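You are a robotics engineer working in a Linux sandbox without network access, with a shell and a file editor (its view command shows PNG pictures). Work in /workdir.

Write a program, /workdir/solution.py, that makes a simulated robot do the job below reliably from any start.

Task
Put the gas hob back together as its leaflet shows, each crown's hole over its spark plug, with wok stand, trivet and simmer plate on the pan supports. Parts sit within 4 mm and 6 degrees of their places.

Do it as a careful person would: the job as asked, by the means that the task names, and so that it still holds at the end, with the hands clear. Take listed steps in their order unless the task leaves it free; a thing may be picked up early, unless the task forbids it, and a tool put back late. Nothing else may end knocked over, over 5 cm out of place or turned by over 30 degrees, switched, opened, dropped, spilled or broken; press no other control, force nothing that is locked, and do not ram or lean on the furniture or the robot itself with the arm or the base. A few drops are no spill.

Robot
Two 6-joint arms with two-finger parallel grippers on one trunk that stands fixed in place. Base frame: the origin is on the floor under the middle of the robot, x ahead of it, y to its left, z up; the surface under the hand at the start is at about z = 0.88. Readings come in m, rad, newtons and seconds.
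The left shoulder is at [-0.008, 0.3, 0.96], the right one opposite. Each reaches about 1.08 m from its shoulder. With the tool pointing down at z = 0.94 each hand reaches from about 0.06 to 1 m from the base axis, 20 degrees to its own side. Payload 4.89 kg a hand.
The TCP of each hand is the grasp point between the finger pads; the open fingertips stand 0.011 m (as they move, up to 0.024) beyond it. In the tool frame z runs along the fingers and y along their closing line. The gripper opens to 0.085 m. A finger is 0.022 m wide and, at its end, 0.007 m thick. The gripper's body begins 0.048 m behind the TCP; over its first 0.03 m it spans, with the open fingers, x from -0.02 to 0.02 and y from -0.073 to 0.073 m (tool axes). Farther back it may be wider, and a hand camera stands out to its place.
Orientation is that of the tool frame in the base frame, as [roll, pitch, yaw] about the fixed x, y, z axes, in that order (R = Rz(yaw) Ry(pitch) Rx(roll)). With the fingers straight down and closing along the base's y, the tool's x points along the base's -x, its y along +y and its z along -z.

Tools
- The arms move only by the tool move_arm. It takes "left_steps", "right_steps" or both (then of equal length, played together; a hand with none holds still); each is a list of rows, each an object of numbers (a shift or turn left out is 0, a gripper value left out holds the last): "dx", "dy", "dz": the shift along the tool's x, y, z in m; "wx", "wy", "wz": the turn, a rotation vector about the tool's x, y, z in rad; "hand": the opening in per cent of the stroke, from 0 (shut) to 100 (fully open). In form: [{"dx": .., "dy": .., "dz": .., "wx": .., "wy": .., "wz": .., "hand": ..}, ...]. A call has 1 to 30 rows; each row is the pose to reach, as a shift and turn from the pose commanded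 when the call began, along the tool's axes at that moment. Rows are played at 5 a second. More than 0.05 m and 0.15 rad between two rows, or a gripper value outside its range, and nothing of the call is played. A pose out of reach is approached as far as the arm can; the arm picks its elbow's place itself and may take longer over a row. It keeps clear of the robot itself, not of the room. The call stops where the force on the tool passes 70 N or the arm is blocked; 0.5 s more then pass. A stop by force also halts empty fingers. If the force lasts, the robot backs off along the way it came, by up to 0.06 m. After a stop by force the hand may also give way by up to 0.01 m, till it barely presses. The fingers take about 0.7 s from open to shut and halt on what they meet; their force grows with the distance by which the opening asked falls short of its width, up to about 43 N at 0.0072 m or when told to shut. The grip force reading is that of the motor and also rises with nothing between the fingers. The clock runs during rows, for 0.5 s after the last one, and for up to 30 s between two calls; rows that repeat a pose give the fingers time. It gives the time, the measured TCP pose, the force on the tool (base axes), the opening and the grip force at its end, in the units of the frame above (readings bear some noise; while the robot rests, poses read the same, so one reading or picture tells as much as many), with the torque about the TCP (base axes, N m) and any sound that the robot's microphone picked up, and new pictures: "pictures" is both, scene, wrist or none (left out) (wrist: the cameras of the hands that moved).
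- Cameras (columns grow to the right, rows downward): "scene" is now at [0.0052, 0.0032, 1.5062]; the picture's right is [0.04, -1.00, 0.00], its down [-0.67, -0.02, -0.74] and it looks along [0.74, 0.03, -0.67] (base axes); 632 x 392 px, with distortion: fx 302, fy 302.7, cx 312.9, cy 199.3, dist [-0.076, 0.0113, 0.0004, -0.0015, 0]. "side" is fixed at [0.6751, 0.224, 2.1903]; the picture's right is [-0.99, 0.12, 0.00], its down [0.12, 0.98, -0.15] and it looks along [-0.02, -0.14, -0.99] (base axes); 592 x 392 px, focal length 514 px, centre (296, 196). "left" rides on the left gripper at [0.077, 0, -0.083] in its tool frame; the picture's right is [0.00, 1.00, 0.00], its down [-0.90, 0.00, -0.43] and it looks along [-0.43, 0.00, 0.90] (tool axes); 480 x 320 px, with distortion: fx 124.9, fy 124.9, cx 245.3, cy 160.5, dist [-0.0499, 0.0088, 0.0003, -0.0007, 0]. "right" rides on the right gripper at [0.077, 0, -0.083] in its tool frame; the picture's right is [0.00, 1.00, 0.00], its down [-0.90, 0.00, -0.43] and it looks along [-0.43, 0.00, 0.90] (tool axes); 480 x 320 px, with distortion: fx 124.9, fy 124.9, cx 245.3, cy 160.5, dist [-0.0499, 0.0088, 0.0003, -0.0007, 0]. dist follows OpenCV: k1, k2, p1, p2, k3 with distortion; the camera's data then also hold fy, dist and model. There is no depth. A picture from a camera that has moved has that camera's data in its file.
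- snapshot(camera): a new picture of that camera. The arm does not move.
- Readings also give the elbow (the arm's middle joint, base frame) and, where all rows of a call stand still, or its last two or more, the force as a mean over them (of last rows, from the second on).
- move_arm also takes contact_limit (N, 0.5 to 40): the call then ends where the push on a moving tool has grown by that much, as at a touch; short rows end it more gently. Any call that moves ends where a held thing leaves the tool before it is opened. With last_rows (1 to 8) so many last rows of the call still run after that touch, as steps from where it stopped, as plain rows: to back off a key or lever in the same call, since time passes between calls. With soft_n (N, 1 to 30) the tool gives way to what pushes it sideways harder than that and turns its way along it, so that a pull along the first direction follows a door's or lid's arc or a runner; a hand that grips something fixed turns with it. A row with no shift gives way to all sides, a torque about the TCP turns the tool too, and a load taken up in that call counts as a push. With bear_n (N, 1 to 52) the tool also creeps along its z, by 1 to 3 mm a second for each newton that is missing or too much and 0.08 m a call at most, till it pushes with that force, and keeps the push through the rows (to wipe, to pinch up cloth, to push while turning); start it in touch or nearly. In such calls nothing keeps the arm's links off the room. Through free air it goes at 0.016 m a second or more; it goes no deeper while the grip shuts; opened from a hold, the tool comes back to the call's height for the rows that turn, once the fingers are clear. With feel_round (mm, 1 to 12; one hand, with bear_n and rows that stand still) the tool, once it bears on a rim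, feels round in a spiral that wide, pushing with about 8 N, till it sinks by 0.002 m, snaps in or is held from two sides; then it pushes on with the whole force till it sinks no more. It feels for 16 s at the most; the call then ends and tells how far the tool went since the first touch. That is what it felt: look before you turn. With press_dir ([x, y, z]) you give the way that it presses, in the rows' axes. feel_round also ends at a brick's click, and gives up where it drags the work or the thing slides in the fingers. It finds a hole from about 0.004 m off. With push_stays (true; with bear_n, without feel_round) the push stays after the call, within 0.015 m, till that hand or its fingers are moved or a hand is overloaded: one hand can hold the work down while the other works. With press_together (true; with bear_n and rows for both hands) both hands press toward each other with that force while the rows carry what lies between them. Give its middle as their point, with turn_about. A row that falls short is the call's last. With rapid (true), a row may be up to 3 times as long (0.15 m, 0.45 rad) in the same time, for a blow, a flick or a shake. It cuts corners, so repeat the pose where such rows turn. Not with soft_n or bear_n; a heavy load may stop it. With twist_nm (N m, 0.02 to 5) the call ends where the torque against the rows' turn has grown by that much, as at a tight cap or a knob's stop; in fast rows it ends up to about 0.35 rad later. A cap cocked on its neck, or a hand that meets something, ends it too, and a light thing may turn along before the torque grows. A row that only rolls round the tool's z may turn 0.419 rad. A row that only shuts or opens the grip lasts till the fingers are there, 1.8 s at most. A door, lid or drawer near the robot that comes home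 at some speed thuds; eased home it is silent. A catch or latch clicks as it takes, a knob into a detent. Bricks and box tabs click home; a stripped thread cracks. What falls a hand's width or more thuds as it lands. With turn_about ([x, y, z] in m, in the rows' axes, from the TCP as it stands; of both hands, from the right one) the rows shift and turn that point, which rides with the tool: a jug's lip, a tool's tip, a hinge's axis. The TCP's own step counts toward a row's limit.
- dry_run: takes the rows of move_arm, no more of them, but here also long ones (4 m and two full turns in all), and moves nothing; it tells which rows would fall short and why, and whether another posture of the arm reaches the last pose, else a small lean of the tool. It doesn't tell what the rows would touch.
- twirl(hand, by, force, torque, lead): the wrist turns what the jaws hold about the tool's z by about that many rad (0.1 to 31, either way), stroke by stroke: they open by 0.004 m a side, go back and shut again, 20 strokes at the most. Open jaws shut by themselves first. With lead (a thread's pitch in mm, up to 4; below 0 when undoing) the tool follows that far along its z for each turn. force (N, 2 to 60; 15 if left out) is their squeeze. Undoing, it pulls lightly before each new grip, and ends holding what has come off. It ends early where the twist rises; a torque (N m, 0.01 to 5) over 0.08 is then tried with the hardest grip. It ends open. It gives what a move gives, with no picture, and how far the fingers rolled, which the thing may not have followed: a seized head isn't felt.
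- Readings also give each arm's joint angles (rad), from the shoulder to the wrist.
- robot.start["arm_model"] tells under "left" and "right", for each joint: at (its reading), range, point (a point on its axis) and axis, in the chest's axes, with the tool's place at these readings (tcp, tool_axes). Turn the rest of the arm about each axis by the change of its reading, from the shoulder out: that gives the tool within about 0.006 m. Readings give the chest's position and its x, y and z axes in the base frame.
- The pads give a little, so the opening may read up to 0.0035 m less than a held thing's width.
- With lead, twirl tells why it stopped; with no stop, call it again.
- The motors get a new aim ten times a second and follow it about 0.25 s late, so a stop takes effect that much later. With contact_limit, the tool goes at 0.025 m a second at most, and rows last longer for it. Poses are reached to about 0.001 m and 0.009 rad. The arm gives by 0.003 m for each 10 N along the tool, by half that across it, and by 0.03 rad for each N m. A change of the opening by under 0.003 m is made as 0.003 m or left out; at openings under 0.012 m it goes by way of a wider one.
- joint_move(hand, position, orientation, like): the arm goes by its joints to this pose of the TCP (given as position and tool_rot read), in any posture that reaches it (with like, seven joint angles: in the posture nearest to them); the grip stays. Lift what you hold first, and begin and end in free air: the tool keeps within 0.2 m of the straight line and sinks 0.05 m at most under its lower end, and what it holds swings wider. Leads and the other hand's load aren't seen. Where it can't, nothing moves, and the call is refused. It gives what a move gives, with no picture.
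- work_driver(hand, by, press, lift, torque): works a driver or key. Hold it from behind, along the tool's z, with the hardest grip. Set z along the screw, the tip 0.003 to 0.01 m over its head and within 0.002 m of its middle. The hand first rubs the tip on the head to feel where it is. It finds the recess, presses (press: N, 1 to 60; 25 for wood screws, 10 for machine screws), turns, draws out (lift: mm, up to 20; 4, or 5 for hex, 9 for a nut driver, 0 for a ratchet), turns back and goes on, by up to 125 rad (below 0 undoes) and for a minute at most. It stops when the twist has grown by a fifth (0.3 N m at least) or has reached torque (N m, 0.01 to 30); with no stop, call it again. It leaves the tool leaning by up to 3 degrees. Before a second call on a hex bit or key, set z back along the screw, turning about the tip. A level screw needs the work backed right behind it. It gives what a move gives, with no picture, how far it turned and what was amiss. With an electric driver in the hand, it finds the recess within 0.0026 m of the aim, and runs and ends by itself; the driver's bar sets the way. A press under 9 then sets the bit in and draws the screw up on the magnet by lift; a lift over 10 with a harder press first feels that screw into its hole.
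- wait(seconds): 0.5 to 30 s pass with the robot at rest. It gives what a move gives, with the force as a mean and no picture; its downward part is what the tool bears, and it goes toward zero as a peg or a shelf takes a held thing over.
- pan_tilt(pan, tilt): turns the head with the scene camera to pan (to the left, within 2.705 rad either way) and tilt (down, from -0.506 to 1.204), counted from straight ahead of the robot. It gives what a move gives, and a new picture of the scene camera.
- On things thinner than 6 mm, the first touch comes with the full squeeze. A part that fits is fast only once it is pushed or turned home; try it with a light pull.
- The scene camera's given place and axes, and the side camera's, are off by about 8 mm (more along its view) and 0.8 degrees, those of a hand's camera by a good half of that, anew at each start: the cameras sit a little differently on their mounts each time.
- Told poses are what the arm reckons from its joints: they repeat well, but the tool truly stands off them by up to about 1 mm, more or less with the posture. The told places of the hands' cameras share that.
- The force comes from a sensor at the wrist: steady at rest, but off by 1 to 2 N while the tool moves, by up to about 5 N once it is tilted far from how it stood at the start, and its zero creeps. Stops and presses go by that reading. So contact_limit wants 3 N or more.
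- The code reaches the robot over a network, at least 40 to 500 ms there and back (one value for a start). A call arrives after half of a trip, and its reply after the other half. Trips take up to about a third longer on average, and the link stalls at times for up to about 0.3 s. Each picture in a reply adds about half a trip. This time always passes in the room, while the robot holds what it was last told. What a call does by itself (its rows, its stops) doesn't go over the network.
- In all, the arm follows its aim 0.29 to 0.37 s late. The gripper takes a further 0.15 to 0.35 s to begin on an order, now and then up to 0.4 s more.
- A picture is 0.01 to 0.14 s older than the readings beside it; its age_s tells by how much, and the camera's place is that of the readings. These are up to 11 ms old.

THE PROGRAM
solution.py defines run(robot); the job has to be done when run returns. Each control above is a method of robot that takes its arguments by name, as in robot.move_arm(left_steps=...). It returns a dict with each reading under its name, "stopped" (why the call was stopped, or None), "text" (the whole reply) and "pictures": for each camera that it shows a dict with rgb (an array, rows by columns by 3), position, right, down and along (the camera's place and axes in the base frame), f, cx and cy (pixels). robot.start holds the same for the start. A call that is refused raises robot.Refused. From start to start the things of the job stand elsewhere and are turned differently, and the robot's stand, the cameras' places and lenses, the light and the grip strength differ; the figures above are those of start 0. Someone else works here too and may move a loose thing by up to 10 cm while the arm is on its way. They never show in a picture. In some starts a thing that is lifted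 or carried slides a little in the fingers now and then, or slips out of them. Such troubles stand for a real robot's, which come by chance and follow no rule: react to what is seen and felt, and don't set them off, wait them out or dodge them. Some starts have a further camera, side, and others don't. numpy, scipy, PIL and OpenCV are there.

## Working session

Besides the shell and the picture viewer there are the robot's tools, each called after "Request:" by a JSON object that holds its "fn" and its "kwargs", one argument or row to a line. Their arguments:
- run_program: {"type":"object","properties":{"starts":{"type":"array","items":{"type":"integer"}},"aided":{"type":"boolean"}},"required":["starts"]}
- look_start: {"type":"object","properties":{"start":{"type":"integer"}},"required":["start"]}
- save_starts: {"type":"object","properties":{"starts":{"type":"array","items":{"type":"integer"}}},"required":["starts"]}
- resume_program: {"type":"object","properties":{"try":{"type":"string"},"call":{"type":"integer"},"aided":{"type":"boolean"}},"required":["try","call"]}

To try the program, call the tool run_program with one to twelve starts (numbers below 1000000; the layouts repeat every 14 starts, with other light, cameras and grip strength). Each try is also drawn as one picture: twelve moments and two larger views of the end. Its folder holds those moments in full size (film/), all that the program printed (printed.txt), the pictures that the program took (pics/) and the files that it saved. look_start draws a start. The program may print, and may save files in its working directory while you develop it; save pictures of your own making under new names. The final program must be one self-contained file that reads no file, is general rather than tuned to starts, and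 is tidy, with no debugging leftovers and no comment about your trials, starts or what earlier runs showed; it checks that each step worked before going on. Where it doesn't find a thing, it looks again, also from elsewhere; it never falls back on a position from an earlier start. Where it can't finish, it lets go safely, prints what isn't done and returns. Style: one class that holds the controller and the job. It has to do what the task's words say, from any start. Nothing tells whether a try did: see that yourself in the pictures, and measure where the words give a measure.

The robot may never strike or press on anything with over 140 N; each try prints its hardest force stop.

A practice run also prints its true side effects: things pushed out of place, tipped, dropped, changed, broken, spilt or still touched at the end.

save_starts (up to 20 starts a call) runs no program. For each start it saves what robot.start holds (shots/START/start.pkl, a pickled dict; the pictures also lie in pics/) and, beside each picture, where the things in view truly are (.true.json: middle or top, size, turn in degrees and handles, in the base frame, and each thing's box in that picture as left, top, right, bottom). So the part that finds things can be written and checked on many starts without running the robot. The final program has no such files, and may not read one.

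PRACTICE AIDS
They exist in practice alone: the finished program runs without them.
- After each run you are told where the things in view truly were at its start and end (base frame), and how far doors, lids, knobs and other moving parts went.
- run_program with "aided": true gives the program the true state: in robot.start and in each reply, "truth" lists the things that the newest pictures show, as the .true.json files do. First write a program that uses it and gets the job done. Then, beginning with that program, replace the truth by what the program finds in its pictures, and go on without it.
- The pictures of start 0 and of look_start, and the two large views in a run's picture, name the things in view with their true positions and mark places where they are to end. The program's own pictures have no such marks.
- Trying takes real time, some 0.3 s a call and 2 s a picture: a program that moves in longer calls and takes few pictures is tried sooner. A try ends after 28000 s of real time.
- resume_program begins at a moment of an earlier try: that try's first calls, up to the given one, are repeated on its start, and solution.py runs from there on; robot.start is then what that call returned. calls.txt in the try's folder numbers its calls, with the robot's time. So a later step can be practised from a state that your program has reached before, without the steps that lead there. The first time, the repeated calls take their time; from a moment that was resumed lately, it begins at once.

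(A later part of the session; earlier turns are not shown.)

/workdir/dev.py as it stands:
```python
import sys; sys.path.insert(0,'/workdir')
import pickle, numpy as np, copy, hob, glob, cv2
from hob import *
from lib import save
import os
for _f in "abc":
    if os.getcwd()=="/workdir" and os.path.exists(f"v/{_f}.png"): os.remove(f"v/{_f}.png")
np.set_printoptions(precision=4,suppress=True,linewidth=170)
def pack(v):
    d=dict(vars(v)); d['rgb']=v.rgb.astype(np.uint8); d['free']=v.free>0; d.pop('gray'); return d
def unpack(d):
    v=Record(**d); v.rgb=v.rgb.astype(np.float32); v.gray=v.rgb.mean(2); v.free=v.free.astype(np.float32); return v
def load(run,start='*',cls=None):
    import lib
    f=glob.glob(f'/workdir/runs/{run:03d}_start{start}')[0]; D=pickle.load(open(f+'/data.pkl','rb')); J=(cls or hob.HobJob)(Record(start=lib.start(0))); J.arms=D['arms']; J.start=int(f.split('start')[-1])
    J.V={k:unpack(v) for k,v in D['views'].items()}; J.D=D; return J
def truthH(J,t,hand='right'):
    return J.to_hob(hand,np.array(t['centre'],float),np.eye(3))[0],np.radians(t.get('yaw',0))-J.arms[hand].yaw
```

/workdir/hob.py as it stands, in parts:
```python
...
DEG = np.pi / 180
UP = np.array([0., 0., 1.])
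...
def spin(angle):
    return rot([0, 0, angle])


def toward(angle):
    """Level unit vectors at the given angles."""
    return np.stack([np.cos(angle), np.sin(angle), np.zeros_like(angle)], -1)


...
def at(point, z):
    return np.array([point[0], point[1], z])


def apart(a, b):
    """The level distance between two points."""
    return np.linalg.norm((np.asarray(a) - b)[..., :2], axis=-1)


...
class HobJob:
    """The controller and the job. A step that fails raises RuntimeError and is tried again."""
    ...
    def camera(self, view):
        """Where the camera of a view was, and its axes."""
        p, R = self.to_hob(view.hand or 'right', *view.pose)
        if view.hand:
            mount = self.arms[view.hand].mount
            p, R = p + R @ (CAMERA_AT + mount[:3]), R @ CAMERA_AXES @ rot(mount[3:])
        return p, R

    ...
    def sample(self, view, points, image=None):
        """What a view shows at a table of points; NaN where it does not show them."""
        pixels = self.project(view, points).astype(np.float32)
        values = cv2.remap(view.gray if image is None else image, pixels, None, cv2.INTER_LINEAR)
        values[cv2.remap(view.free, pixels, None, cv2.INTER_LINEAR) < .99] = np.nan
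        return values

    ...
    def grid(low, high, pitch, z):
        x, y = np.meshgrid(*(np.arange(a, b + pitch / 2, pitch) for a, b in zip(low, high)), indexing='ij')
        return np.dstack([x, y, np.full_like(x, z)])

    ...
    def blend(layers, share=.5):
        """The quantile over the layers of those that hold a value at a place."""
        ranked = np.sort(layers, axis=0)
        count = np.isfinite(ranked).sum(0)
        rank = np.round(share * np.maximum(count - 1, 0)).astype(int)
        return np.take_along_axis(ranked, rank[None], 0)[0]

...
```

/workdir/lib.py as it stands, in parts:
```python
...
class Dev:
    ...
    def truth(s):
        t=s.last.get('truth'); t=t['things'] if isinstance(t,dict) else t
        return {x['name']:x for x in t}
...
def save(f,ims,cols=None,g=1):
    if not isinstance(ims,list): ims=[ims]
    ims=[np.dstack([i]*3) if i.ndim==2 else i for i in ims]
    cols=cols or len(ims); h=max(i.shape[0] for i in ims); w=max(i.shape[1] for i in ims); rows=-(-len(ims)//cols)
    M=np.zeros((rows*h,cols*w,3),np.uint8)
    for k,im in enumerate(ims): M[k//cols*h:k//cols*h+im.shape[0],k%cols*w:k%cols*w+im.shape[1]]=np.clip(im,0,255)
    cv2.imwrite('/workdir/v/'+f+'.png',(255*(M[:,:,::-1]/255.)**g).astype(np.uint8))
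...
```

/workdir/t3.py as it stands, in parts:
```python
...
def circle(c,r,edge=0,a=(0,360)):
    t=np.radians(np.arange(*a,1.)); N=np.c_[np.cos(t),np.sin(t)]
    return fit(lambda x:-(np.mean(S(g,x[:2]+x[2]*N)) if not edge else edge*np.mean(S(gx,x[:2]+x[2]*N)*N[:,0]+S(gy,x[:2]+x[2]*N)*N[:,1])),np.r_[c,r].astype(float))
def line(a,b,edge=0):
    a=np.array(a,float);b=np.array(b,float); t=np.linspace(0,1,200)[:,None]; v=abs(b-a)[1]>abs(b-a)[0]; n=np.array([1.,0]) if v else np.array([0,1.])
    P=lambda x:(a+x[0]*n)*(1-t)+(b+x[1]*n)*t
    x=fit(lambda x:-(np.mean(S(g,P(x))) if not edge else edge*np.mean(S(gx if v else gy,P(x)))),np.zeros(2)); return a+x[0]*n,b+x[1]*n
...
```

Request:
{"fn": "run_program", "kwargs": {
  "starts": [14,15,17,19,26,36],
  "aided": true
}}

```text
start 14: the program ran to its end; ended at 154 s after 51 calls; force stops 0; side effects: none; picture: runs/034_start14/film.png
truly, at the start (base frame, m): medium burner crown middle [0.909, 0.172, 0.889], turned 86.0 degrees; medium burner cap middle [0.809, -0.062, 0.882], turned -90.0 degrees; wok burner crown middle [0.665, 0.255, 0.891], turned -98.0 degrees; wok centre cap middle [0.613, 0.06, 0.882], turned -90.0 degrees; wok burner ring middle [0.615, -0.028, 0.883], turned -90.0 degrees; large burner crown middle [0.795, 0.093, 0.889], turned -153.0 degrees; large burner cap middle [0.738, -0.013, 0.882], turned -90.0 degrees; small burner crown middle [0.536, 0.148, 0.89], turned -10.0 degrees; small burner cap middle [0.839, -0.002, 0.882], turned -90.0 degrees; left pan support middle [1.031, -0.28, 1.077], turned -89.0 degrees; right pan support middle [1.031, -0.561, 1.078], turned -90.0 degrees; wok stand middle [0.4, 0.252, 0.901], turned -77.0 degrees; brass trivet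 middle [0.454, 0.015, 0.888], turned -93.0 degrees; simmer plate middle [0.364, 0.103, 0.89], turned 133.0 degrees; hob leaflet middle [0.52, 0.463, 1.014], turned -6.0 degrees; soap bar middle [0.66, 0.143, 0.893], turned -36.0 degrees
truly, at the end (base frame, m): medium burner crown middle [0.909, 0.172, 0.889], turned 86.0 degrees; medium burner cap middle [0.809, -0.062, 0.882], turned -90.0 degrees; wok burner crown middle [0.665, 0.255, 0.891], turned -98.0 degrees; wok centre cap middle [0.613, 0.06, 0.882], turned -90.0 degrees; wok burner ring middle [0.615, -0.028, 0.883], turned -90.0 degrees; large burner crown middle [0.795, 0.093, 0.889], turned -153.0 degrees; large burner cap middle [0.738, -0.013, 0.882], turned -90.0 degrees; small burner crown middle [0.536, 0.148, 0.89], turned -10.0 degrees; small burner cap middle [0.839, -0.002, 0.882], turned -90.0 degrees; left pan support middle [1.031, -0.28, 1.077], turned -89.0 degrees; right pan support middle [1.031, -0.561, 1.078], turned -90.0 degrees; wok stand middle [0.4, 0.252, 0.901], turned -77.0 degrees; brass trivet middle [0.454, 0.015, 0.888], turned -93.0 degrees; simmer plate middle [0.364, 0.103, 0.89], turned 133.0 degrees; top pan unit pan drawer middle [0.725, -0.356, 0.756], slid to 0.0 (shut 0.0, open 0.475); medium burner knob middle [0.533, -0.39, 0.896], turned to 0.0 degrees (shut 0.0, open 270.0)
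truly, parts that move: large burner knob turns from 0 (shut) to 270 (open) degrees: 0 at the start, 0 to 0 on the way, 0 at the end; small burner knob turns from 0 (shut) to 270 (open) degrees: 0 at the start, 0 to 0 on the way, 0 at the end; medium burner knob turns from 0 (shut) to 270 (open) degrees: 0 at the start, 0 to 0 on the way, 0 at the end; wok burner knob turns from 0 (shut) to 270 (open) degrees: 0 at the start, 0 to 0 on the way, 0 at the end; top pan unit pan drawer slides from 0 (shut) to 475 (open) mm: 0 at the start, 0 to 0 on the way, 0 at the end
left 7 0.1 [ 0.7304 -0.3902  0.8813] 0.07 [-0.0011  0.0019 -0.0038  0.0058  0.0012 -0.0039]
no station 0.15 0.42
unreachable medium burner crown
unreachable small burner cap
153.8

start 15: the program ran to its end; ended at 159 s after 52 calls; force stops 0; side effects: none; picture: runs/034_start15/film.png
truly, at the start (base frame, m): medium burner crown middle [0.914, 0.178, 0.889], turned 154.0 degrees; medium burner cap middle [0.809, -0.012, 0.882], turned -90.0 degrees; wok burner crown middle [0.672, 0.297, 0.891], turned -90.0 degrees; wok centre cap middle [0.518, 0.272, 0.882], turned 19.0 degrees; wok burner ring middle [0.589, 0.048, 0.883], turned 83.0 degrees; large burner crown middle [0.795, 0.144, 0.889], turned -153.0 degrees; large burner cap middle [0.738, 0.037, 0.882], turned -90.0 degrees; small burner crown middle [0.559, 0.171, 0.89], turned -27.0 degrees; small burner cap middle [0.839, 0.048, 0.882], turned -90.0 degrees; left pan support middle [1.031, -0.23, 1.077], turned -89.0 degrees; right pan support middle [1.031, -0.51, 1.078], turned -90.0 degrees; wok stand middle [0.352, 0.309, 0.901], turned -84.0 degrees; brass trivet middle [0.44, 0.048, 0.888], turned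 -90.0 degrees; simmer plate middle [0.359, 0.129, 0.89], turned 142.0 degrees; hood fan switch middle [0.614, -0.276, 1.609], slid to 0.0 (shut 0.0, open 0.028)
truly, at the end (base frame, m): medium burner crown middle [0.914, 0.178, 0.889], turned 154.0 degrees; medium burner cap middle [0.809, -0.012, 0.882], turned -90.0 degrees; wok burner crown middle [0.672, 0.297, 0.891], turned -90.0 degrees; wok centre cap middle [0.518, 0.272, 0.882], turned 19.0 degrees; wok burner ring middle [0.589, 0.048, 0.883], turned 83.0 degrees; large burner crown middle [0.795, 0.144, 0.889], turned -153.0 degrees; large burner cap middle [0.738, 0.037, 0.882], turned -90.0 degrees; small burner crown middle [0.559, 0.171, 0.89], turned -27.0 degrees; small burner cap middle [0.839, 0.048, 0.882], turned -90.0 degrees; left pan support middle [1.031, -0.23, 1.077], turned -89.0 degrees; right pan support middle [1.031, -0.51, 1.078], turned -90.0 degrees; wok stand middle [0.352, 0.309, 0.901], turned -84.0 degrees; brass trivet middle [0.44, 0.048, 0.888], turned -90.0 degrees; simmer plate middle [0.359, 0.129, 0.89], turned 142.0 degrees; top pan unit pan drawer middle [0.725, -0.306, 0.756], slid to 0.0 (shut 0.0, open 0.475); medium burner knob middle [0.533, -0.34, 0.896], turned to 0.0 degrees (shut 0.0, open 270.0)
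truly, parts that move: hood fan switch slides from 0 (shut) to 28 (open) mm: 0 at the start, 0 to 0 on the way, 0 at the end; large burner knob turns from 0 (shut) to 270 (open) degrees: 0 at the start, 0 to 0 on the way, 0 at the end; small burner knob turns from 0 (shut) to 270 (open) degrees: 0 at the start, 0 to 0 on the way, 0 at the end; medium burner knob turns from 0 (shut) to 270 (open) degrees: 0 at the start, 0 to 0 on the way, 0 at the end; wok burner knob turns from 0 (shut) to 270 (open) degrees: 0 at the start, 0 to 0 on the way, 0 at the end; top pan unit pan drawer slides from 0 (shut) to 475 (open) mm: 0 at the start, 0 to 0 on the way, 0 at the end
left 7 0.092 [ 0.7307 -0.3397  0.8808] -0.01 [ 0.0029  0.0055  0.0004  0.0003 -0.0014 -0.0013]
no station 0.15 0.42
unreachable medium burner crown
159.1

start 17: the program ran to its end; ended at 144 s after 51 calls; force stops 0; side effects: none; picture: runs/034_start17/film.png
truly, at the start (base frame, m): medium burner crown middle [0.918, 0.2, 0.889], turned -25.0 degrees; medium burner cap middle [0.809, 0.038, 0.882], turned -90.0 degrees; wok burner crown middle [0.577, 0.379, 0.891], turned -72.0 degrees; wok centre cap middle [0.574, 0.165, 0.882], turned -90.0 degrees; wok burner ring middle [0.577, 0.077, 0.883], turned -90.0 degrees; large burner crown middle [0.795, 0.193, 0.889], turned -153.0 degrees; large burner cap middle [0.722, 0.067, 0.882], turned -90.0 degrees; small burner crown middle [0.552, 0.238, 0.89], turned 2.0 degrees; small burner cap middle [0.839, 0.098, 0.882], turned -90.0 degrees; left pan support middle [1.031, -0.18, 1.077], turned -89.0 degrees; right pan support middle [1.031, -0.461, 1.078], turned -90.0 degrees; wok stand middle [0.361, 0.353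, 0.901], turned -81.0 degrees; brass trivet middle [0.436, 0.096, 0.888], turned -91.0 degrees; simmer plate middle [0.351, 0.171, 0.89], turned 131.0 degrees; medium burner knob middle [0.533, -0.29, 0.896], turned to 0.0 degrees (shut 0.0, open 270.0); soap bar middle [0.66, 0.243, 0.893], turned -36.0 degrees
truly, at the end (base frame, m): medium burner crown middle [0.918, 0.2, 0.889], turned -25.0 degrees; medium burner cap middle [0.809, 0.038, 0.882], turned -90.0 degrees; wok burner crown middle [0.523, 0.415, 0.891], turned -71.0 degrees; wok centre cap middle [0.574, 0.165, 0.882], turned -90.0 degrees; wok burner ring middle [0.577, 0.077, 0.883], turned -90.0 degrees; large burner crown middle [0.795, 0.193, 0.889], turned -153.0 degrees; large burner cap middle [0.722, 0.067, 0.882], turned -90.0 degrees; small burner crown middle [0.552, 0.238, 0.89], turned 2.0 degrees; small burner cap middle [0.839, 0.098, 0.882], turned -90.0 degrees; left pan support middle [1.031, -0.18, 1.077], turned -89.0 degrees; right pan support middle [1.031, -0.461, 1.078], turned -90.0 degrees; wok stand middle [0.361, 0.353, 0.901], turned -81.0 degrees; brass trivet middle [0.436, 0.096, 0.888], turned -91.0 degrees; simmer plate middle [0.351, 0.171, 0.89], turned 131.0 degrees; top pan unit pan drawer middle [0.725, -0.256, 0.756], slid to 0.0 (shut 0.0, open 0.475); medium burner knob middle [0.533, -0.29, 0.896], turned to 0.0 degrees (shut 0.0, open 270.0)
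truly, parts that move: medium burner knob turns from 0 (shut) to 270 (open) degrees: 0 at the start, 0 to 0 on the way, 0 at the end; large burner knob turns from 0 (shut) to 270 (open) degrees: 0 at the start, 0 to 0 on the way, 0 at the end; small burner knob turns from 0 (shut) to 270 (open) degrees: 0 at the start, 0 to 0 on the way, 0 at the end; wok burner knob turns from 0 (shut) to 270 (open) degrees: 0 at the start, 0 to 0 on the way, 0 at the end; top pan unit pan drawer slides from 0 (shut) to 475 (open) mm: 0 at the start, 0 to 0 on the way, 0 at the end
left 7 0.102 [ 0.7304 -0.2902  0.8806] -0.01 [-0.0018 -0.0013 -0.0005  0.0083  0.0002 -0.0013]
no station 0.15 0.42
no view medium burner crown (0.0, -0.05)
unreachable medium burner crown
144.0

start 19: the program ran to its end; ended at 170 s after 53 calls; force stops 0; side effects: none; picture: runs/034_start19/film.png
truly, at the start (base frame, m): medium burner crown middle [0.918, 0.26, 0.889], turned 97.0 degrees; medium burner cap middle [0.809, 0.088, 0.882], turned -90.0 degrees; wok burner crown middle [0.651, 0.408, 0.891], turned -82.0 degrees; wok centre cap middle [0.613, 0.21, 0.882], turned -90.0 degrees; wok burner ring middle [0.615, 0.122, 0.883], turned -90.0 degrees; large burner crown middle [0.795, 0.243, 0.889], turned -153.0 degrees; large burner cap middle [0.738, 0.137, 0.882], turned -90.0 degrees; small burner crown middle [0.545, 0.292, 0.89], turned -4.0 degrees; small burner cap middle [0.839, 0.148, 0.882], turned -90.0 degrees; left pan support middle [1.031, -0.13, 1.077], turned -89.0 degrees; right pan support middle [1.031, -0.411, 1.078], turned -90.0 degrees; wok stand middle [0.477, 0.415, 0.901], turned -88.0 degrees; brass trivet middle [0.46, 0.176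, 0.888], turned -78.0 degrees; simmer plate middle [0.367, 0.281, 0.89], turned 146.0 degrees; medium burner knob middle [0.533, -0.24, 0.896], turned to 0.0 degrees (shut 0.0, open 270.0); hood fan switch middle [0.614, -0.176, 1.609], slid to 0.0 (shut 0.0, open 0.028)
truly, at the end (base frame, m): medium burner crown middle [0.918, 0.26, 0.889], turned 97.0 degrees; medium burner cap middle [0.809, 0.088, 0.882], turned -90.0 degrees; wok burner crown middle [0.651, 0.408, 0.891], turned -82.0 degrees; wok centre cap middle [0.613, 0.21, 0.882], turned -90.0 degrees; wok burner ring middle [0.615, 0.122, 0.883], turned -90.0 degrees; large burner crown middle [0.795, 0.243, 0.889], turned -153.0 degrees; large burner cap middle [0.738, 0.137, 0.882], turned -90.0 degrees; small burner crown middle [0.545, 0.292, 0.89], turned -4.0 degrees; small burner cap middle [0.839, 0.148, 0.882], turned -90.0 degrees; left pan support middle [1.031, -0.13, 1.077], turned -89.0 degrees; right pan support middle [1.031, -0.411, 1.078], turned -90.0 degrees; wok stand middle [0.477, 0.415, 0.901], turned -88.0 degrees; brass trivet middle [0.46, 0.176, 0.888], turned -78.0 degrees; simmer plate middle [0.367, 0.281, 0.89], turned 146.0 degrees; glass jar middle [0.954, 0.139, 0.944], turned -90.0 degrees; beech spoon middle [0.979, 0.121, 1.015], turned -148.0 degrees
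truly, parts that move: medium burner knob turns from 0 (shut) to 270 (open) degrees: 0 at the start, 0 to 0 on the way, 0 at the end; hood fan switch slides from 0 (shut) to 28 (open) mm: 0 at the start, 0 to 0 on the way, 0 at the end; large burner knob turns from 0 (shut) to 270 (open) degrees: 0 at the start, 0 to 0 on the way, 0 at the end; small burner knob turns from 0 (shut) to 270 (open) degrees: 0 at the start, 0 to 0 on the way, 0 at the end; wok burner knob turns from 0 (shut) to 270 (open) degrees: 0 at the start, 0 to 0 on the way, 0 at the end; top pan unit pan drawer slides from 0 (shut) to 475 (open) mm: 0 at the start, 0 to 0 on the way, 0 at the end
left 7 0.117 [ 0.7299 -0.2403  0.88  ] -0.08 [-0.003  -0.0037  0.0006  0.0013  0.0035  0.001 ]
no view medium burner crown (0.0, -0.05)
unreachable medium burner crown
170.0

start 26: the program ran to its end; ended at 174 s after 57 calls; force stops 0; side effects: none; picture: runs/034_start26/film.png
truly, at the start (base frame, m): medium burner crown middle [0.921, -0.469, 0.889], turned -113.0 degrees; medium burner cap middle [0.705, -0.51, 0.882], turned -135.0 degrees; wok burner crown middle [0.827, -0.195, 0.891], turned -135.0 degrees; wok centre cap middle [0.744, -0.087, 0.882], turned 145.0 degrees; wok burner ring middle [0.592, -0.348, 0.883], turned -135.0 degrees; large burner crown middle [0.805, -0.39, 0.889], turned 162.0 degrees; large burner cap middle [0.689, -0.425, 0.882], turned -135.0 degrees; small burner crown middle [0.671, -0.176, 0.89], turned -30.0 degrees; small burner cap middle [0.769, -0.488, 0.882], turned -135.0 degrees; left pan support middle [0.709, -0.821, 1.077], turned -134.0 degrees; right pan support middle [0.51, -1.019, 1.078], turned -135.0 degrees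; wok stand middle [0.638, 0.007, 0.901], turned -132.0 degrees; brass trivet middle [0.528, -0.208, 0.888], turned -129.0 degrees; simmer plate middle [0.511, -0.095, 0.89], turned 87.0 degrees; hood fan switch middle [0.38, -0.558, 1.609], slid to 0.0 (shut 0.0, open 0.028); hood light switch middle [0.31, -0.629, 1.609], slid to 0.0 (shut 0.0, open 0.028)
truly, at the end (base frame, m): medium burner crown middle [0.921, -0.469, 0.889], turned -113.0 degrees; medium burner cap middle [0.705, -0.51, 0.882], turned -135.0 degrees; wok burner crown middle [0.827, -0.195, 0.891], turned -135.0 degrees; wok centre cap middle [0.744, -0.087, 0.882], turned 145.0 degrees; wok burner ring middle [0.592, -0.348, 0.883], turned -135.0 degrees; large burner crown middle [0.805, -0.39, 0.889], turned 162.0 degrees; large burner cap middle [0.689, -0.425, 0.882], turned -135.0 degrees; small burner crown middle [0.671, -0.176, 0.89], turned -30.0 degrees; small burner cap middle [0.769, -0.488, 0.882], turned -135.0 degrees; left pan support middle [0.709, -0.821, 1.077], turned -134.0 degrees; right pan support middle [0.51, -1.019, 1.078], turned -135.0 degrees; wok stand middle [0.638, 0.007, 0.901], turned -132.0 degrees; brass trivet middle [0.528, -0.208, 0.888], turned -129.0 degrees; simmer plate middle [0.511, -0.095, 0.89], turned 87.0 degrees; top pan unit pan drawer middle [0.438, -0.658, 0.756], slid to 0.0 (shut 0.0, open 0.475); hob cord middle [0.865, -0.705, 0.946]
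truly, parts that move: hood fan switch slides from 0 (shut) to 28 (open) mm: 0 at the start, 0 to 0 on the way, 0 at the end; hood light switch slides from 0 (shut) to 28 (open) mm: 0 at the start, 0 to 0 on the way, 0 at the end; medium burner knob turns from 0 (shut) to 270 (open) degrees: 0 at the start, 0 to 0 on the way, 0 at the end; wok burner knob turns from 0 (shut) to 270 (open) degrees: 0 at the start, 0 to 0 on the way, 0 at the end; top pan unit pan drawer slides from 0 (shut) to 475 (open) mm: 0 at the start, 0 to 0 on the way, 0 at the end
right 7 0.109 [ 0.4176 -0.6856  0.8806] -45.0 [ 0.0044  0.0036  0.0011  0.0003 -0.0024  0.0026]
no view medium burner crown (0.0, -0.05)
174.2

start 36: the program ran to its end; ended at 143 s after 51 calls; force stops 0; side effects: none; picture: runs/034_start36/film.png
truly, at the start (base frame, m): medium burner crown middle [0.921, 0.173, 0.889], turned 114.0 degrees; medium burner cap middle [0.809, -0.062, 0.882], turned -90.0 degrees; wok burner crown middle [0.673, 0.247, 0.891], turned -90.0 degrees; wok centre cap middle [0.541, 0.272, 0.882], turned -73.0 degrees; wok burner ring middle [0.608, -0.02, 0.883], turned -92.0 degrees; large burner crown middle [0.808, 0.095, 0.889], turned -162.0 degrees; large burner cap middle [0.738, -0.013, 0.882], turned -90.0 degrees; small burner crown middle [0.531, 0.151, 0.89], turned 0.0 degrees; small burner cap middle [0.839, -0.002, 0.882], turned -90.0 degrees; left pan support middle [1.031, -0.28, 1.077], turned -89.0 degrees; right pan support middle [1.031, -0.561, 1.078], turned -90.0 degrees; wok stand middle [0.406, 0.244, 0.901], turned -92.0 degrees; brass trivet middle [0.44, 0.002, 0.888], turned -91.0 degrees; simmer plate middle [0.369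, 0.091, 0.89], turned 134.0 degrees; hob leaflet middle [0.509, 0.485, 1.014], turned -7.0 degrees; soap bar middle [0.66, 0.143, 0.893], turned -36.0 degrees
truly, at the end (base frame, m): medium burner crown middle [0.921, 0.173, 0.889], turned 114.0 degrees; medium burner cap middle [0.809, -0.062, 0.882], turned -90.0 degrees; wok burner crown middle [0.673, 0.247, 0.891], turned -90.0 degrees; wok centre cap middle [0.541, 0.272, 0.882], turned -73.0 degrees; wok burner ring middle [0.608, -0.02, 0.883], turned -92.0 degrees; large burner crown middle [0.808, 0.095, 0.889], turned -162.0 degrees; large burner cap middle [0.738, -0.013, 0.882], turned -90.0 degrees; small burner crown middle [0.531, 0.151, 0.89], turned 0.0 degrees; small burner cap middle [0.839, -0.002, 0.882], turned -90.0 degrees; left pan support middle [1.031, -0.28, 1.077], turned -89.0 degrees; right pan support middle [1.031, -0.561, 1.078], turned -90.0 degrees; wok stand middle [0.406, 0.244, 0.901], turned -92.0 degrees; brass trivet middle [0.44, 0.002, 0.888], turned -91.0 degrees; simmer plate middle [0.369, 0.091, 0.89], turned 134.0 degrees; medium burner knob middle [0.533, -0.39, 0.896], turned to 0.0 degrees (shut 0.0, open 270.0); wok burner knob middle [0.533, -0.45, 0.896], turned to 0.0 degrees (shut 0.0, open 270.0)
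truly, parts that move: large burner knob turns from 0 (shut) to 270 (open) degrees: 0 at the start, 0 to 0 on the way, 0 at the end; small burner knob turns from 0 (shut) to 270 (open) degrees: 0 at the start, 0 to 0 on the way, 0 at the end; medium burner knob turns from 0 (shut) to 270 (open) degrees: 0 at the start, 0 to 0 on the way, 0 at the end; wok burner knob turns from 0 (shut) to 270 (open) degrees: 0 at the start, 0 to 0 on the way, 0 at the end
left 7 0.097 [ 0.7314 -0.3898  0.8809] 0.12 [ 0.0067  0.0004 -0.0018  0.0077  0.0007 -0.0088]
no station 0.15 0.42
unreachable medium burner crown
unreachable small burner cap
142.8
```

```bash
cd /workdir && cat > t4.py <<'E'
from dev import *
from scipy.signal import fftconvolve
from scipy.ndimage import maximum_filter
import warnings; warnings.simplefilter('ignore')
# radius, z, bands (r0,r1,lo,hi) in mm
cap=lambda r:[(0,r-3,0,.2)]
P={'small burner crown':(.0232,.013,[(0,4,0,.36),(7,19,.3,.6)]),'medium burner crown':(.032,.013,[(0,4,0,.36),(8,28,.3,.6)]),'large burner crown':(.044,.013,[(0,4,0,.36),(10,40,.3,.6)]),'wok burner crown':(.0615,.013,[(0,20,.35,.65),(20,57,.35,.65)]),
'small burner cap':(.0258,.002,cap(26)),'medium burner cap':(.0363,.002,cap(36)),'large burner cap':(.0487,.002,cap(49)),'wok centre cap':(.0225,.002,cap(22)),'wok burner ring':(.064,.002,[(0,28,.75,2),(38,60,0,.2)]),
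'brass trivet':(.05,.013,[(0,12,.6,2),(44,49,0,.4)]),'wok stand':(.072,.02,[(0,40,.85,2),(62,70,.45,.72)]),'simmer plate':(.0695,.006,[(0,30,.68,1.05),(30,66,.68,1.05)])}
pitch=.002
def fields(J,V,z):
    g=J.grid((-.5,.25),(.33,.85),pitch,z); F=[];L=[]
    for v in V:
        im=J.sample(v,g,v.rgb); im=(im/np.nanpercentile(im.reshape(-1,3),65,axis=0)).min(2); L.append(im)
        gx,gy=np.gradient(cv2.GaussianBlur(im,(5,5),.7)); c=gx+1j*gy; m=abs(c); top=np.maximum(cv2.dilate(np.nan_to_num(m),np.ones((5,5))),.025); F.append((c/top)**2*(m/top)**2)
    F=np.array(F); n=np.isfinite(F).sum(0)
    return g,np.nansum(F,0)/np.maximum(n,1),np.nan_to_num(J.blend(np.array(L)))
R={n:[] for n in P}
for run,s in [(32,9)]+[(34,s) for s in (14,15,17,19,26,36)]:
    J=load(run,s); V=[v for k,v in J.V.items() if k.startswith('sur')]; T={}
    for v in V: T.update(v.truth)
    C={z:fields(J,V,z) for z in {p[1] for p in P.values()}}
    for n,(r,z,bands) in P.items():
        g,F,L=C[z]; k=J.grid((-.08,-.08),(.08,.08),pitch,0); kk=k[...,0]+1j*k[...,1]; w=np.exp(-.5*((abs(kk)-r)/.001)**2); w/=w.sum()
        S=fftconvolve(F,w*np.exp(-2j*np.angle(kk)),'same').real; c=truthH(J,T[n],V[0].hand)[0]
        if 'simmer' in n: c=c-.013*toward(truthH(J,T[n],V[0].hand)[1]-134*DEG)
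        tones=[]
        for a,b,lo,hi in bands:
            w=(abs(kk)*1e3>=a)&(abs(kk)*1e3<=b); t=fftconvolve(L,w/w.sum(),'same'); S-=2*abs(t-np.clip(t,lo,hi)); tones.append(t)
        d=apart(g,c); i=np.unravel_index(np.where(d<.008,S,-9).argmax(),S.shape); j=np.unravel_index(np.where(d>.012,S,-9).argmax(),S.shape)
        R[n].append([S[i],S[j],d[i]*1e3,d[j]*1e3]+[t[i] for t in tones])
for n,x in R.items():
    x=np.array(x); print(n.ljust(20),x[:,0].round(2),x[:,1].round(2),'err',x[:,2].max().round(1),x[:,3].round(),[(t.min().round(2).item(),t.max().round(2).item()) for t in x[:,4:].T])
E
python t4.py
```

```text
small burner crown   [0.57 0.47 0.59 0.55 0.51 0.48 0.49] [0.2  0.18 0.29 0.17 0.16 0.23 0.28] err 2.2 [354. 381. 103. 260. 378. 107. 113.] [(0.23, 0.34), (0.39, 0.44)]
medium burner crown  [0.48 0.41 0.5  0.44 0.47 0.48 0.47] [0.21 0.2  0.18 0.22 0.16 0.22 0.17] err 2.0 [343. 366.  17. 360.  19. 376. 145.] [(0.13, 0.26), (0.35, 0.4)]
large burner crown   [0.43 0.36 0.5  0.42 0.44 0.43 0.46] [0.21 0.15 0.24 0.19 0.21 0.2  0.19] err 2.2 [189. 206. 118.  93. 129. 192.  93.] [(0.09, 0.22), (0.38, 0.43)]
wok burner crown     [0.29 0.36 0.34 0.47 0.4  0.33 0.36] [0.22 0.17 0.21 0.21 0.18 0.19 0.19] err 7.2 [13. 17. 13. 17. 12. 13. 17.] [(0.52, 0.59), (0.46, 0.52)]
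small burner cap     [0.7  0.49 0.68 0.61 0.67 0.69 0.69] [0.22 0.25 0.23 0.26 0.25 0.22 0.22] err 1.1 [ 69. 237. 338. 276. 232.  61.  60.] [(0.06, 0.11)]
medium burner cap    [0.58 0.46 0.58 0.62 0.52 0.6  0.58] [0.2  0.16 0.22 0.18 0.19 0.21 0.2 ] err 1.3 [83. 91. 95. 94. 95. 82. 92.] [(0.03, 0.07)]
large burner cap     [0.63 0.51 0.62 0.64 0.63 0.63 0.63] [0.14 0.12 0.11 0.14 0.14 0.15 0.11] err 2.3 [ 13.  14. 227.  12.  12.  12. 470.] [(0.03, 0.08)]
wok centre cap       [0.59 0.46 0.73 0.59 0.57 0.61 0.65] [0.37 0.25 0.37 0.31 0.33 0.38 0.35] err 1.2 [401. 228. 394. 267. 230. 404. 409.] [(0.06, 0.19)]
wok burner ring      [0.69 0.46 0.75 0.59 0.55 0.66 0.66] [ 0.11  0.11 -0.01  0.06  0.15  0.15  0.04] err 1.0 [12. 12. 12. 12. 12. 12. 12.] [(0.91, 1.03), (0.05, 0.1)]
brass trivet         [0.46 0.42 0.35 0.38 0.41 0.38 0.4 ] [0.23 0.2  0.25 0.2  0.23 0.26 0.21] err 2.5 [161. 169. 153. 149. 170. 160. 172.] [(0.75, 1.01), (0.38, 0.46)]
wok stand            [0.29 0.25 0.21 0.28 0.31 0.25 0.34] [0.23 0.13 0.15 0.21 0.16 0.2  0.2 ] err 3.5 [ 27.  13.  13.  14.  15. 504. 525.] [(0.8, 1.05), (0.6, 0.73)]
simmer plate         [0.3  0.24 0.27 0.25 0.26 0.29 0.28] [0.28 0.21 0.29 0.23 0.24 0.25 0.24] err 4.3 [159. 159. 173. 185. 176. 163. 163.] [(0.78, 0.98), (0.78, 0.96)]
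```

```bash
cd /workdir && cat > ds.py <<'E'
from dev import *
import warnings; warnings.simplefilter('ignore')
JS=[load(r,s) for r,s in [(32,9),(32,2)]+[(34,s) for s in (14,15,17,19,26,36)]]
def cen(J,v,n):
    if n not in v.truth: return None,None
    c,y=truthH(J,v.truth[n],v.hand)
    if 'simmer' in n: y=y-134*DEG; c=c-.013*toward(y)
    return at(c,0),y
E
cat > t7.py <<'E'
from ds import *
ims=[]
for n,R,Z in (('small burner crown',.03,.024),('medium burner crown',.04,.024),('large burner crown',.05,.024),('wok burner crown',.07,.026),('brass trivet',.056,.02),('wok stand',.085,.045),('simmer plate',.08,.02),('small burner cap',.03,.01)):
    rs=np.arange(.001,R,.0005); zs=np.arange(0,Z,.0005); A=np.zeros((len(zs),len(rs))); N=0; th=np.arange(0,360,5)*DEG
    for J in JS:
        for k,v in J.V.items():
            if not k.startswith(n): continue
            c,y=cen(J,v,n)
            if c is None or apart(J.camera(v)[0],c)>.1: continue
            im=v.rgb.min(2)/np.percentile(v.gray,80); N+=1
            for i,z in enumerate(zs):
                p=J.sample(v,c+z*UP+rs[None,:,None]*toward(th)[:,None],im.astype(np.float32)); g=np.gradient(p,axis=1); A[i]+=np.nanmean(np.tanh(g/.05),0)
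    A/=N; im=np.dstack([np.clip(A,0,1),0*A,np.clip(-A,0,1)])*300; im=cv2.resize(im[::-1],None,fx=4,fy=4,interpolation=0).clip(0,255).astype(np.uint8); im=np.ascontiguousarray(im)
    for r in range(0,int(R*1000),10): cv2.line(im,(8*r-6,0),(8*r-6,999),(0,90,0))
    for z in range(0,int(Z*1000),10): cv2.line(im,(0,im.shape[0]-2-8*z),(999,im.shape[0]-2-8*z),(0,90,0))
    ims.append(im); from scipy.ndimage import maximum_filter
    pk=np.argwhere((abs(A)==maximum_filter(abs(A),(15,5)))&(abs(A)>.17)); print(n,N,[(round(float(rs[j]*1e3),1),round(float(zs[i]*1e3),1),round(float(A[i,j]),2)) for i,j in sorted(pk.tolist(),key=lambda p:p[1])])
save('a',ims,3)
E
python t7.py
```

```text
small burner crown 28 [(4.5, 17.5, 0.89), (8.0, 18.5, -0.22), (14.0, 16.0, -0.53), (18.0, 19.5, 0.56), (21.0, 0.0, 0.23), (23.5, 16.0, 0.82)]
medium burner crown 20 [(5.5, 15.5, 0.87), (11.0, 16.5, -0.39), (19.0, 14.0, -0.24), (21.5, 1.5, -0.17), (21.5, 16.0, 0.27), (24.5, 15.0, -0.53), (26.5, 4.5, -0.18), (27.0, 17.5, 0.57), (30.5, 1.0, 0.31), (32.0, 14.5, 0.84)]
large burner crown 28 [(7.5, 16.0, 0.79), (36.5, 13.0, -0.55), (39.0, 17.5, 0.58), (44.5, 13.5, 0.69)]
wok burner crown 27 [(4.5, 17.0, 0.88), (11.0, 22.0, -0.33), (14.5, 15.5, -0.48), (16.0, 3.0, -0.23), (16.5, 22.0, 0.53), (20.0, 14.5, 0.24), (27.5, 17.5, -0.19), (40.5, 20.0, 0.51), (42.5, 7.0, -0.21), (46.0, 11.0, 0.29), (53.5, 15.0, -0.52), (56.5, 22.0, 0.8), (61.5, 18.5, 0.61), (63.5, 5.0, 0.34)]
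brass trivet 28 [(12.0, 14.0, -0.35), (41.5, 2.0, -0.42), (42.5, 14.0, -0.26), (50.0, 14.0, 0.82)]
wok stand 28 [(60.0, 0.0, -0.19), (60.5, 7.5, -0.21), (66.0, 1.5, -0.25), (68.5, 6.0, 0.23), (68.5, 23.5, 0.56), (77.0, 2.0, 0.18), (77.0, 21.0, 0.24), (80.5, 13.0, 0.18)]
simmer plate 28 [(19.0, 12.0, -0.2), (34.0, 12.0, -0.27), (36.0, 11.5, 0.23), (49.0, 12.0, -0.31), (51.0, 11.5, 0.3), (69.0, 10.5, -0.21)]
small burner cap 12 [(21.0, 9.5, 0.25), (27.0, 1.0, 0.97)]
```

View /workdir/v/a.png

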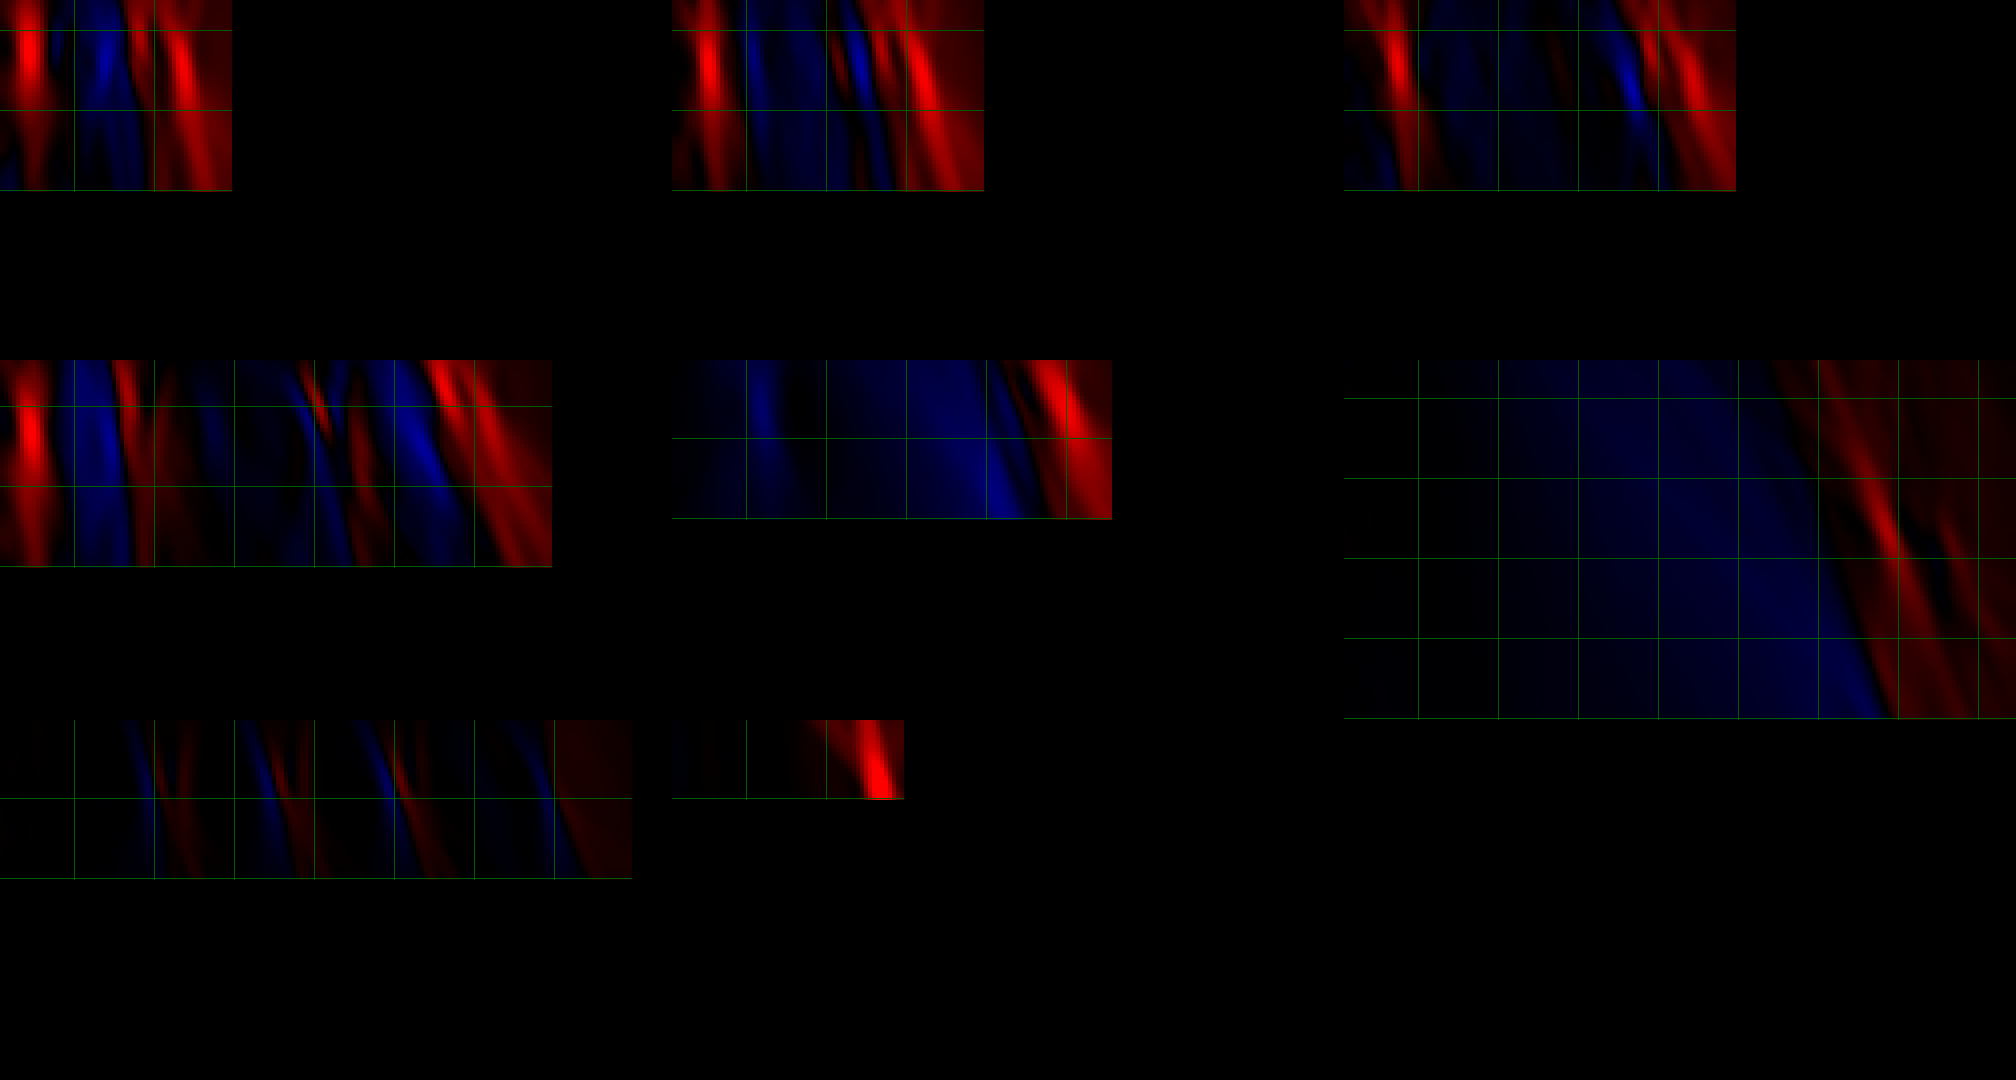

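```bash
cd /workdir && cat > t8.py <<'E'
from ds import *
ims=[]
for n,R,z in (('small burner crown',.03,.019),('medium burner crown',.04,.0172),('large burner crown',.05,.0172),('wok burner crown',.05,.016),('brass trivet',.056,.015),('wok stand',.1,.04),('wok stand',.1,.024),('simmer plate',.115,.019)):
    L=[]; g=HobJob.grid((-R,-R),(R,R),R/200,z)
    for J in JS:
        for k,v in J.V.items():
            if not k.startswith(n): continue
            c,y=cen(J,v,n)
            if c is None or apart(J.camera(v)[0],c)>.1: continue
            L.append(J.sample(v,c+g@spin(y).T,(v.rgb.min(2)/np.percentile(v.gray,80)).astype(np.float32)))
    A=np.nanmean(L,0); lo,hi=np.nanpercentile(A[apart(g,0*UP)<R*.72],[.2,99.5]); im=np.dstack([np.nan_to_num((A-lo)/(hi-lo)*255).clip(0,255).astype(np.uint8)[::-1,::-1]]*3).copy()
    for r in np.arange(-.1,.101,.01):
        u=int(round(200-r/R*200)); cv2.line(im,(u,0),(u,6),(255,0,0)); cv2.line(im,(0,u),(6,u),(255,0,0)); cv2.circle(im,(200,u),1,(255,0,0),-1)
    ims.append(im)
save('a',ims,4)
E
python t8.py
```

```text
(no output)
```

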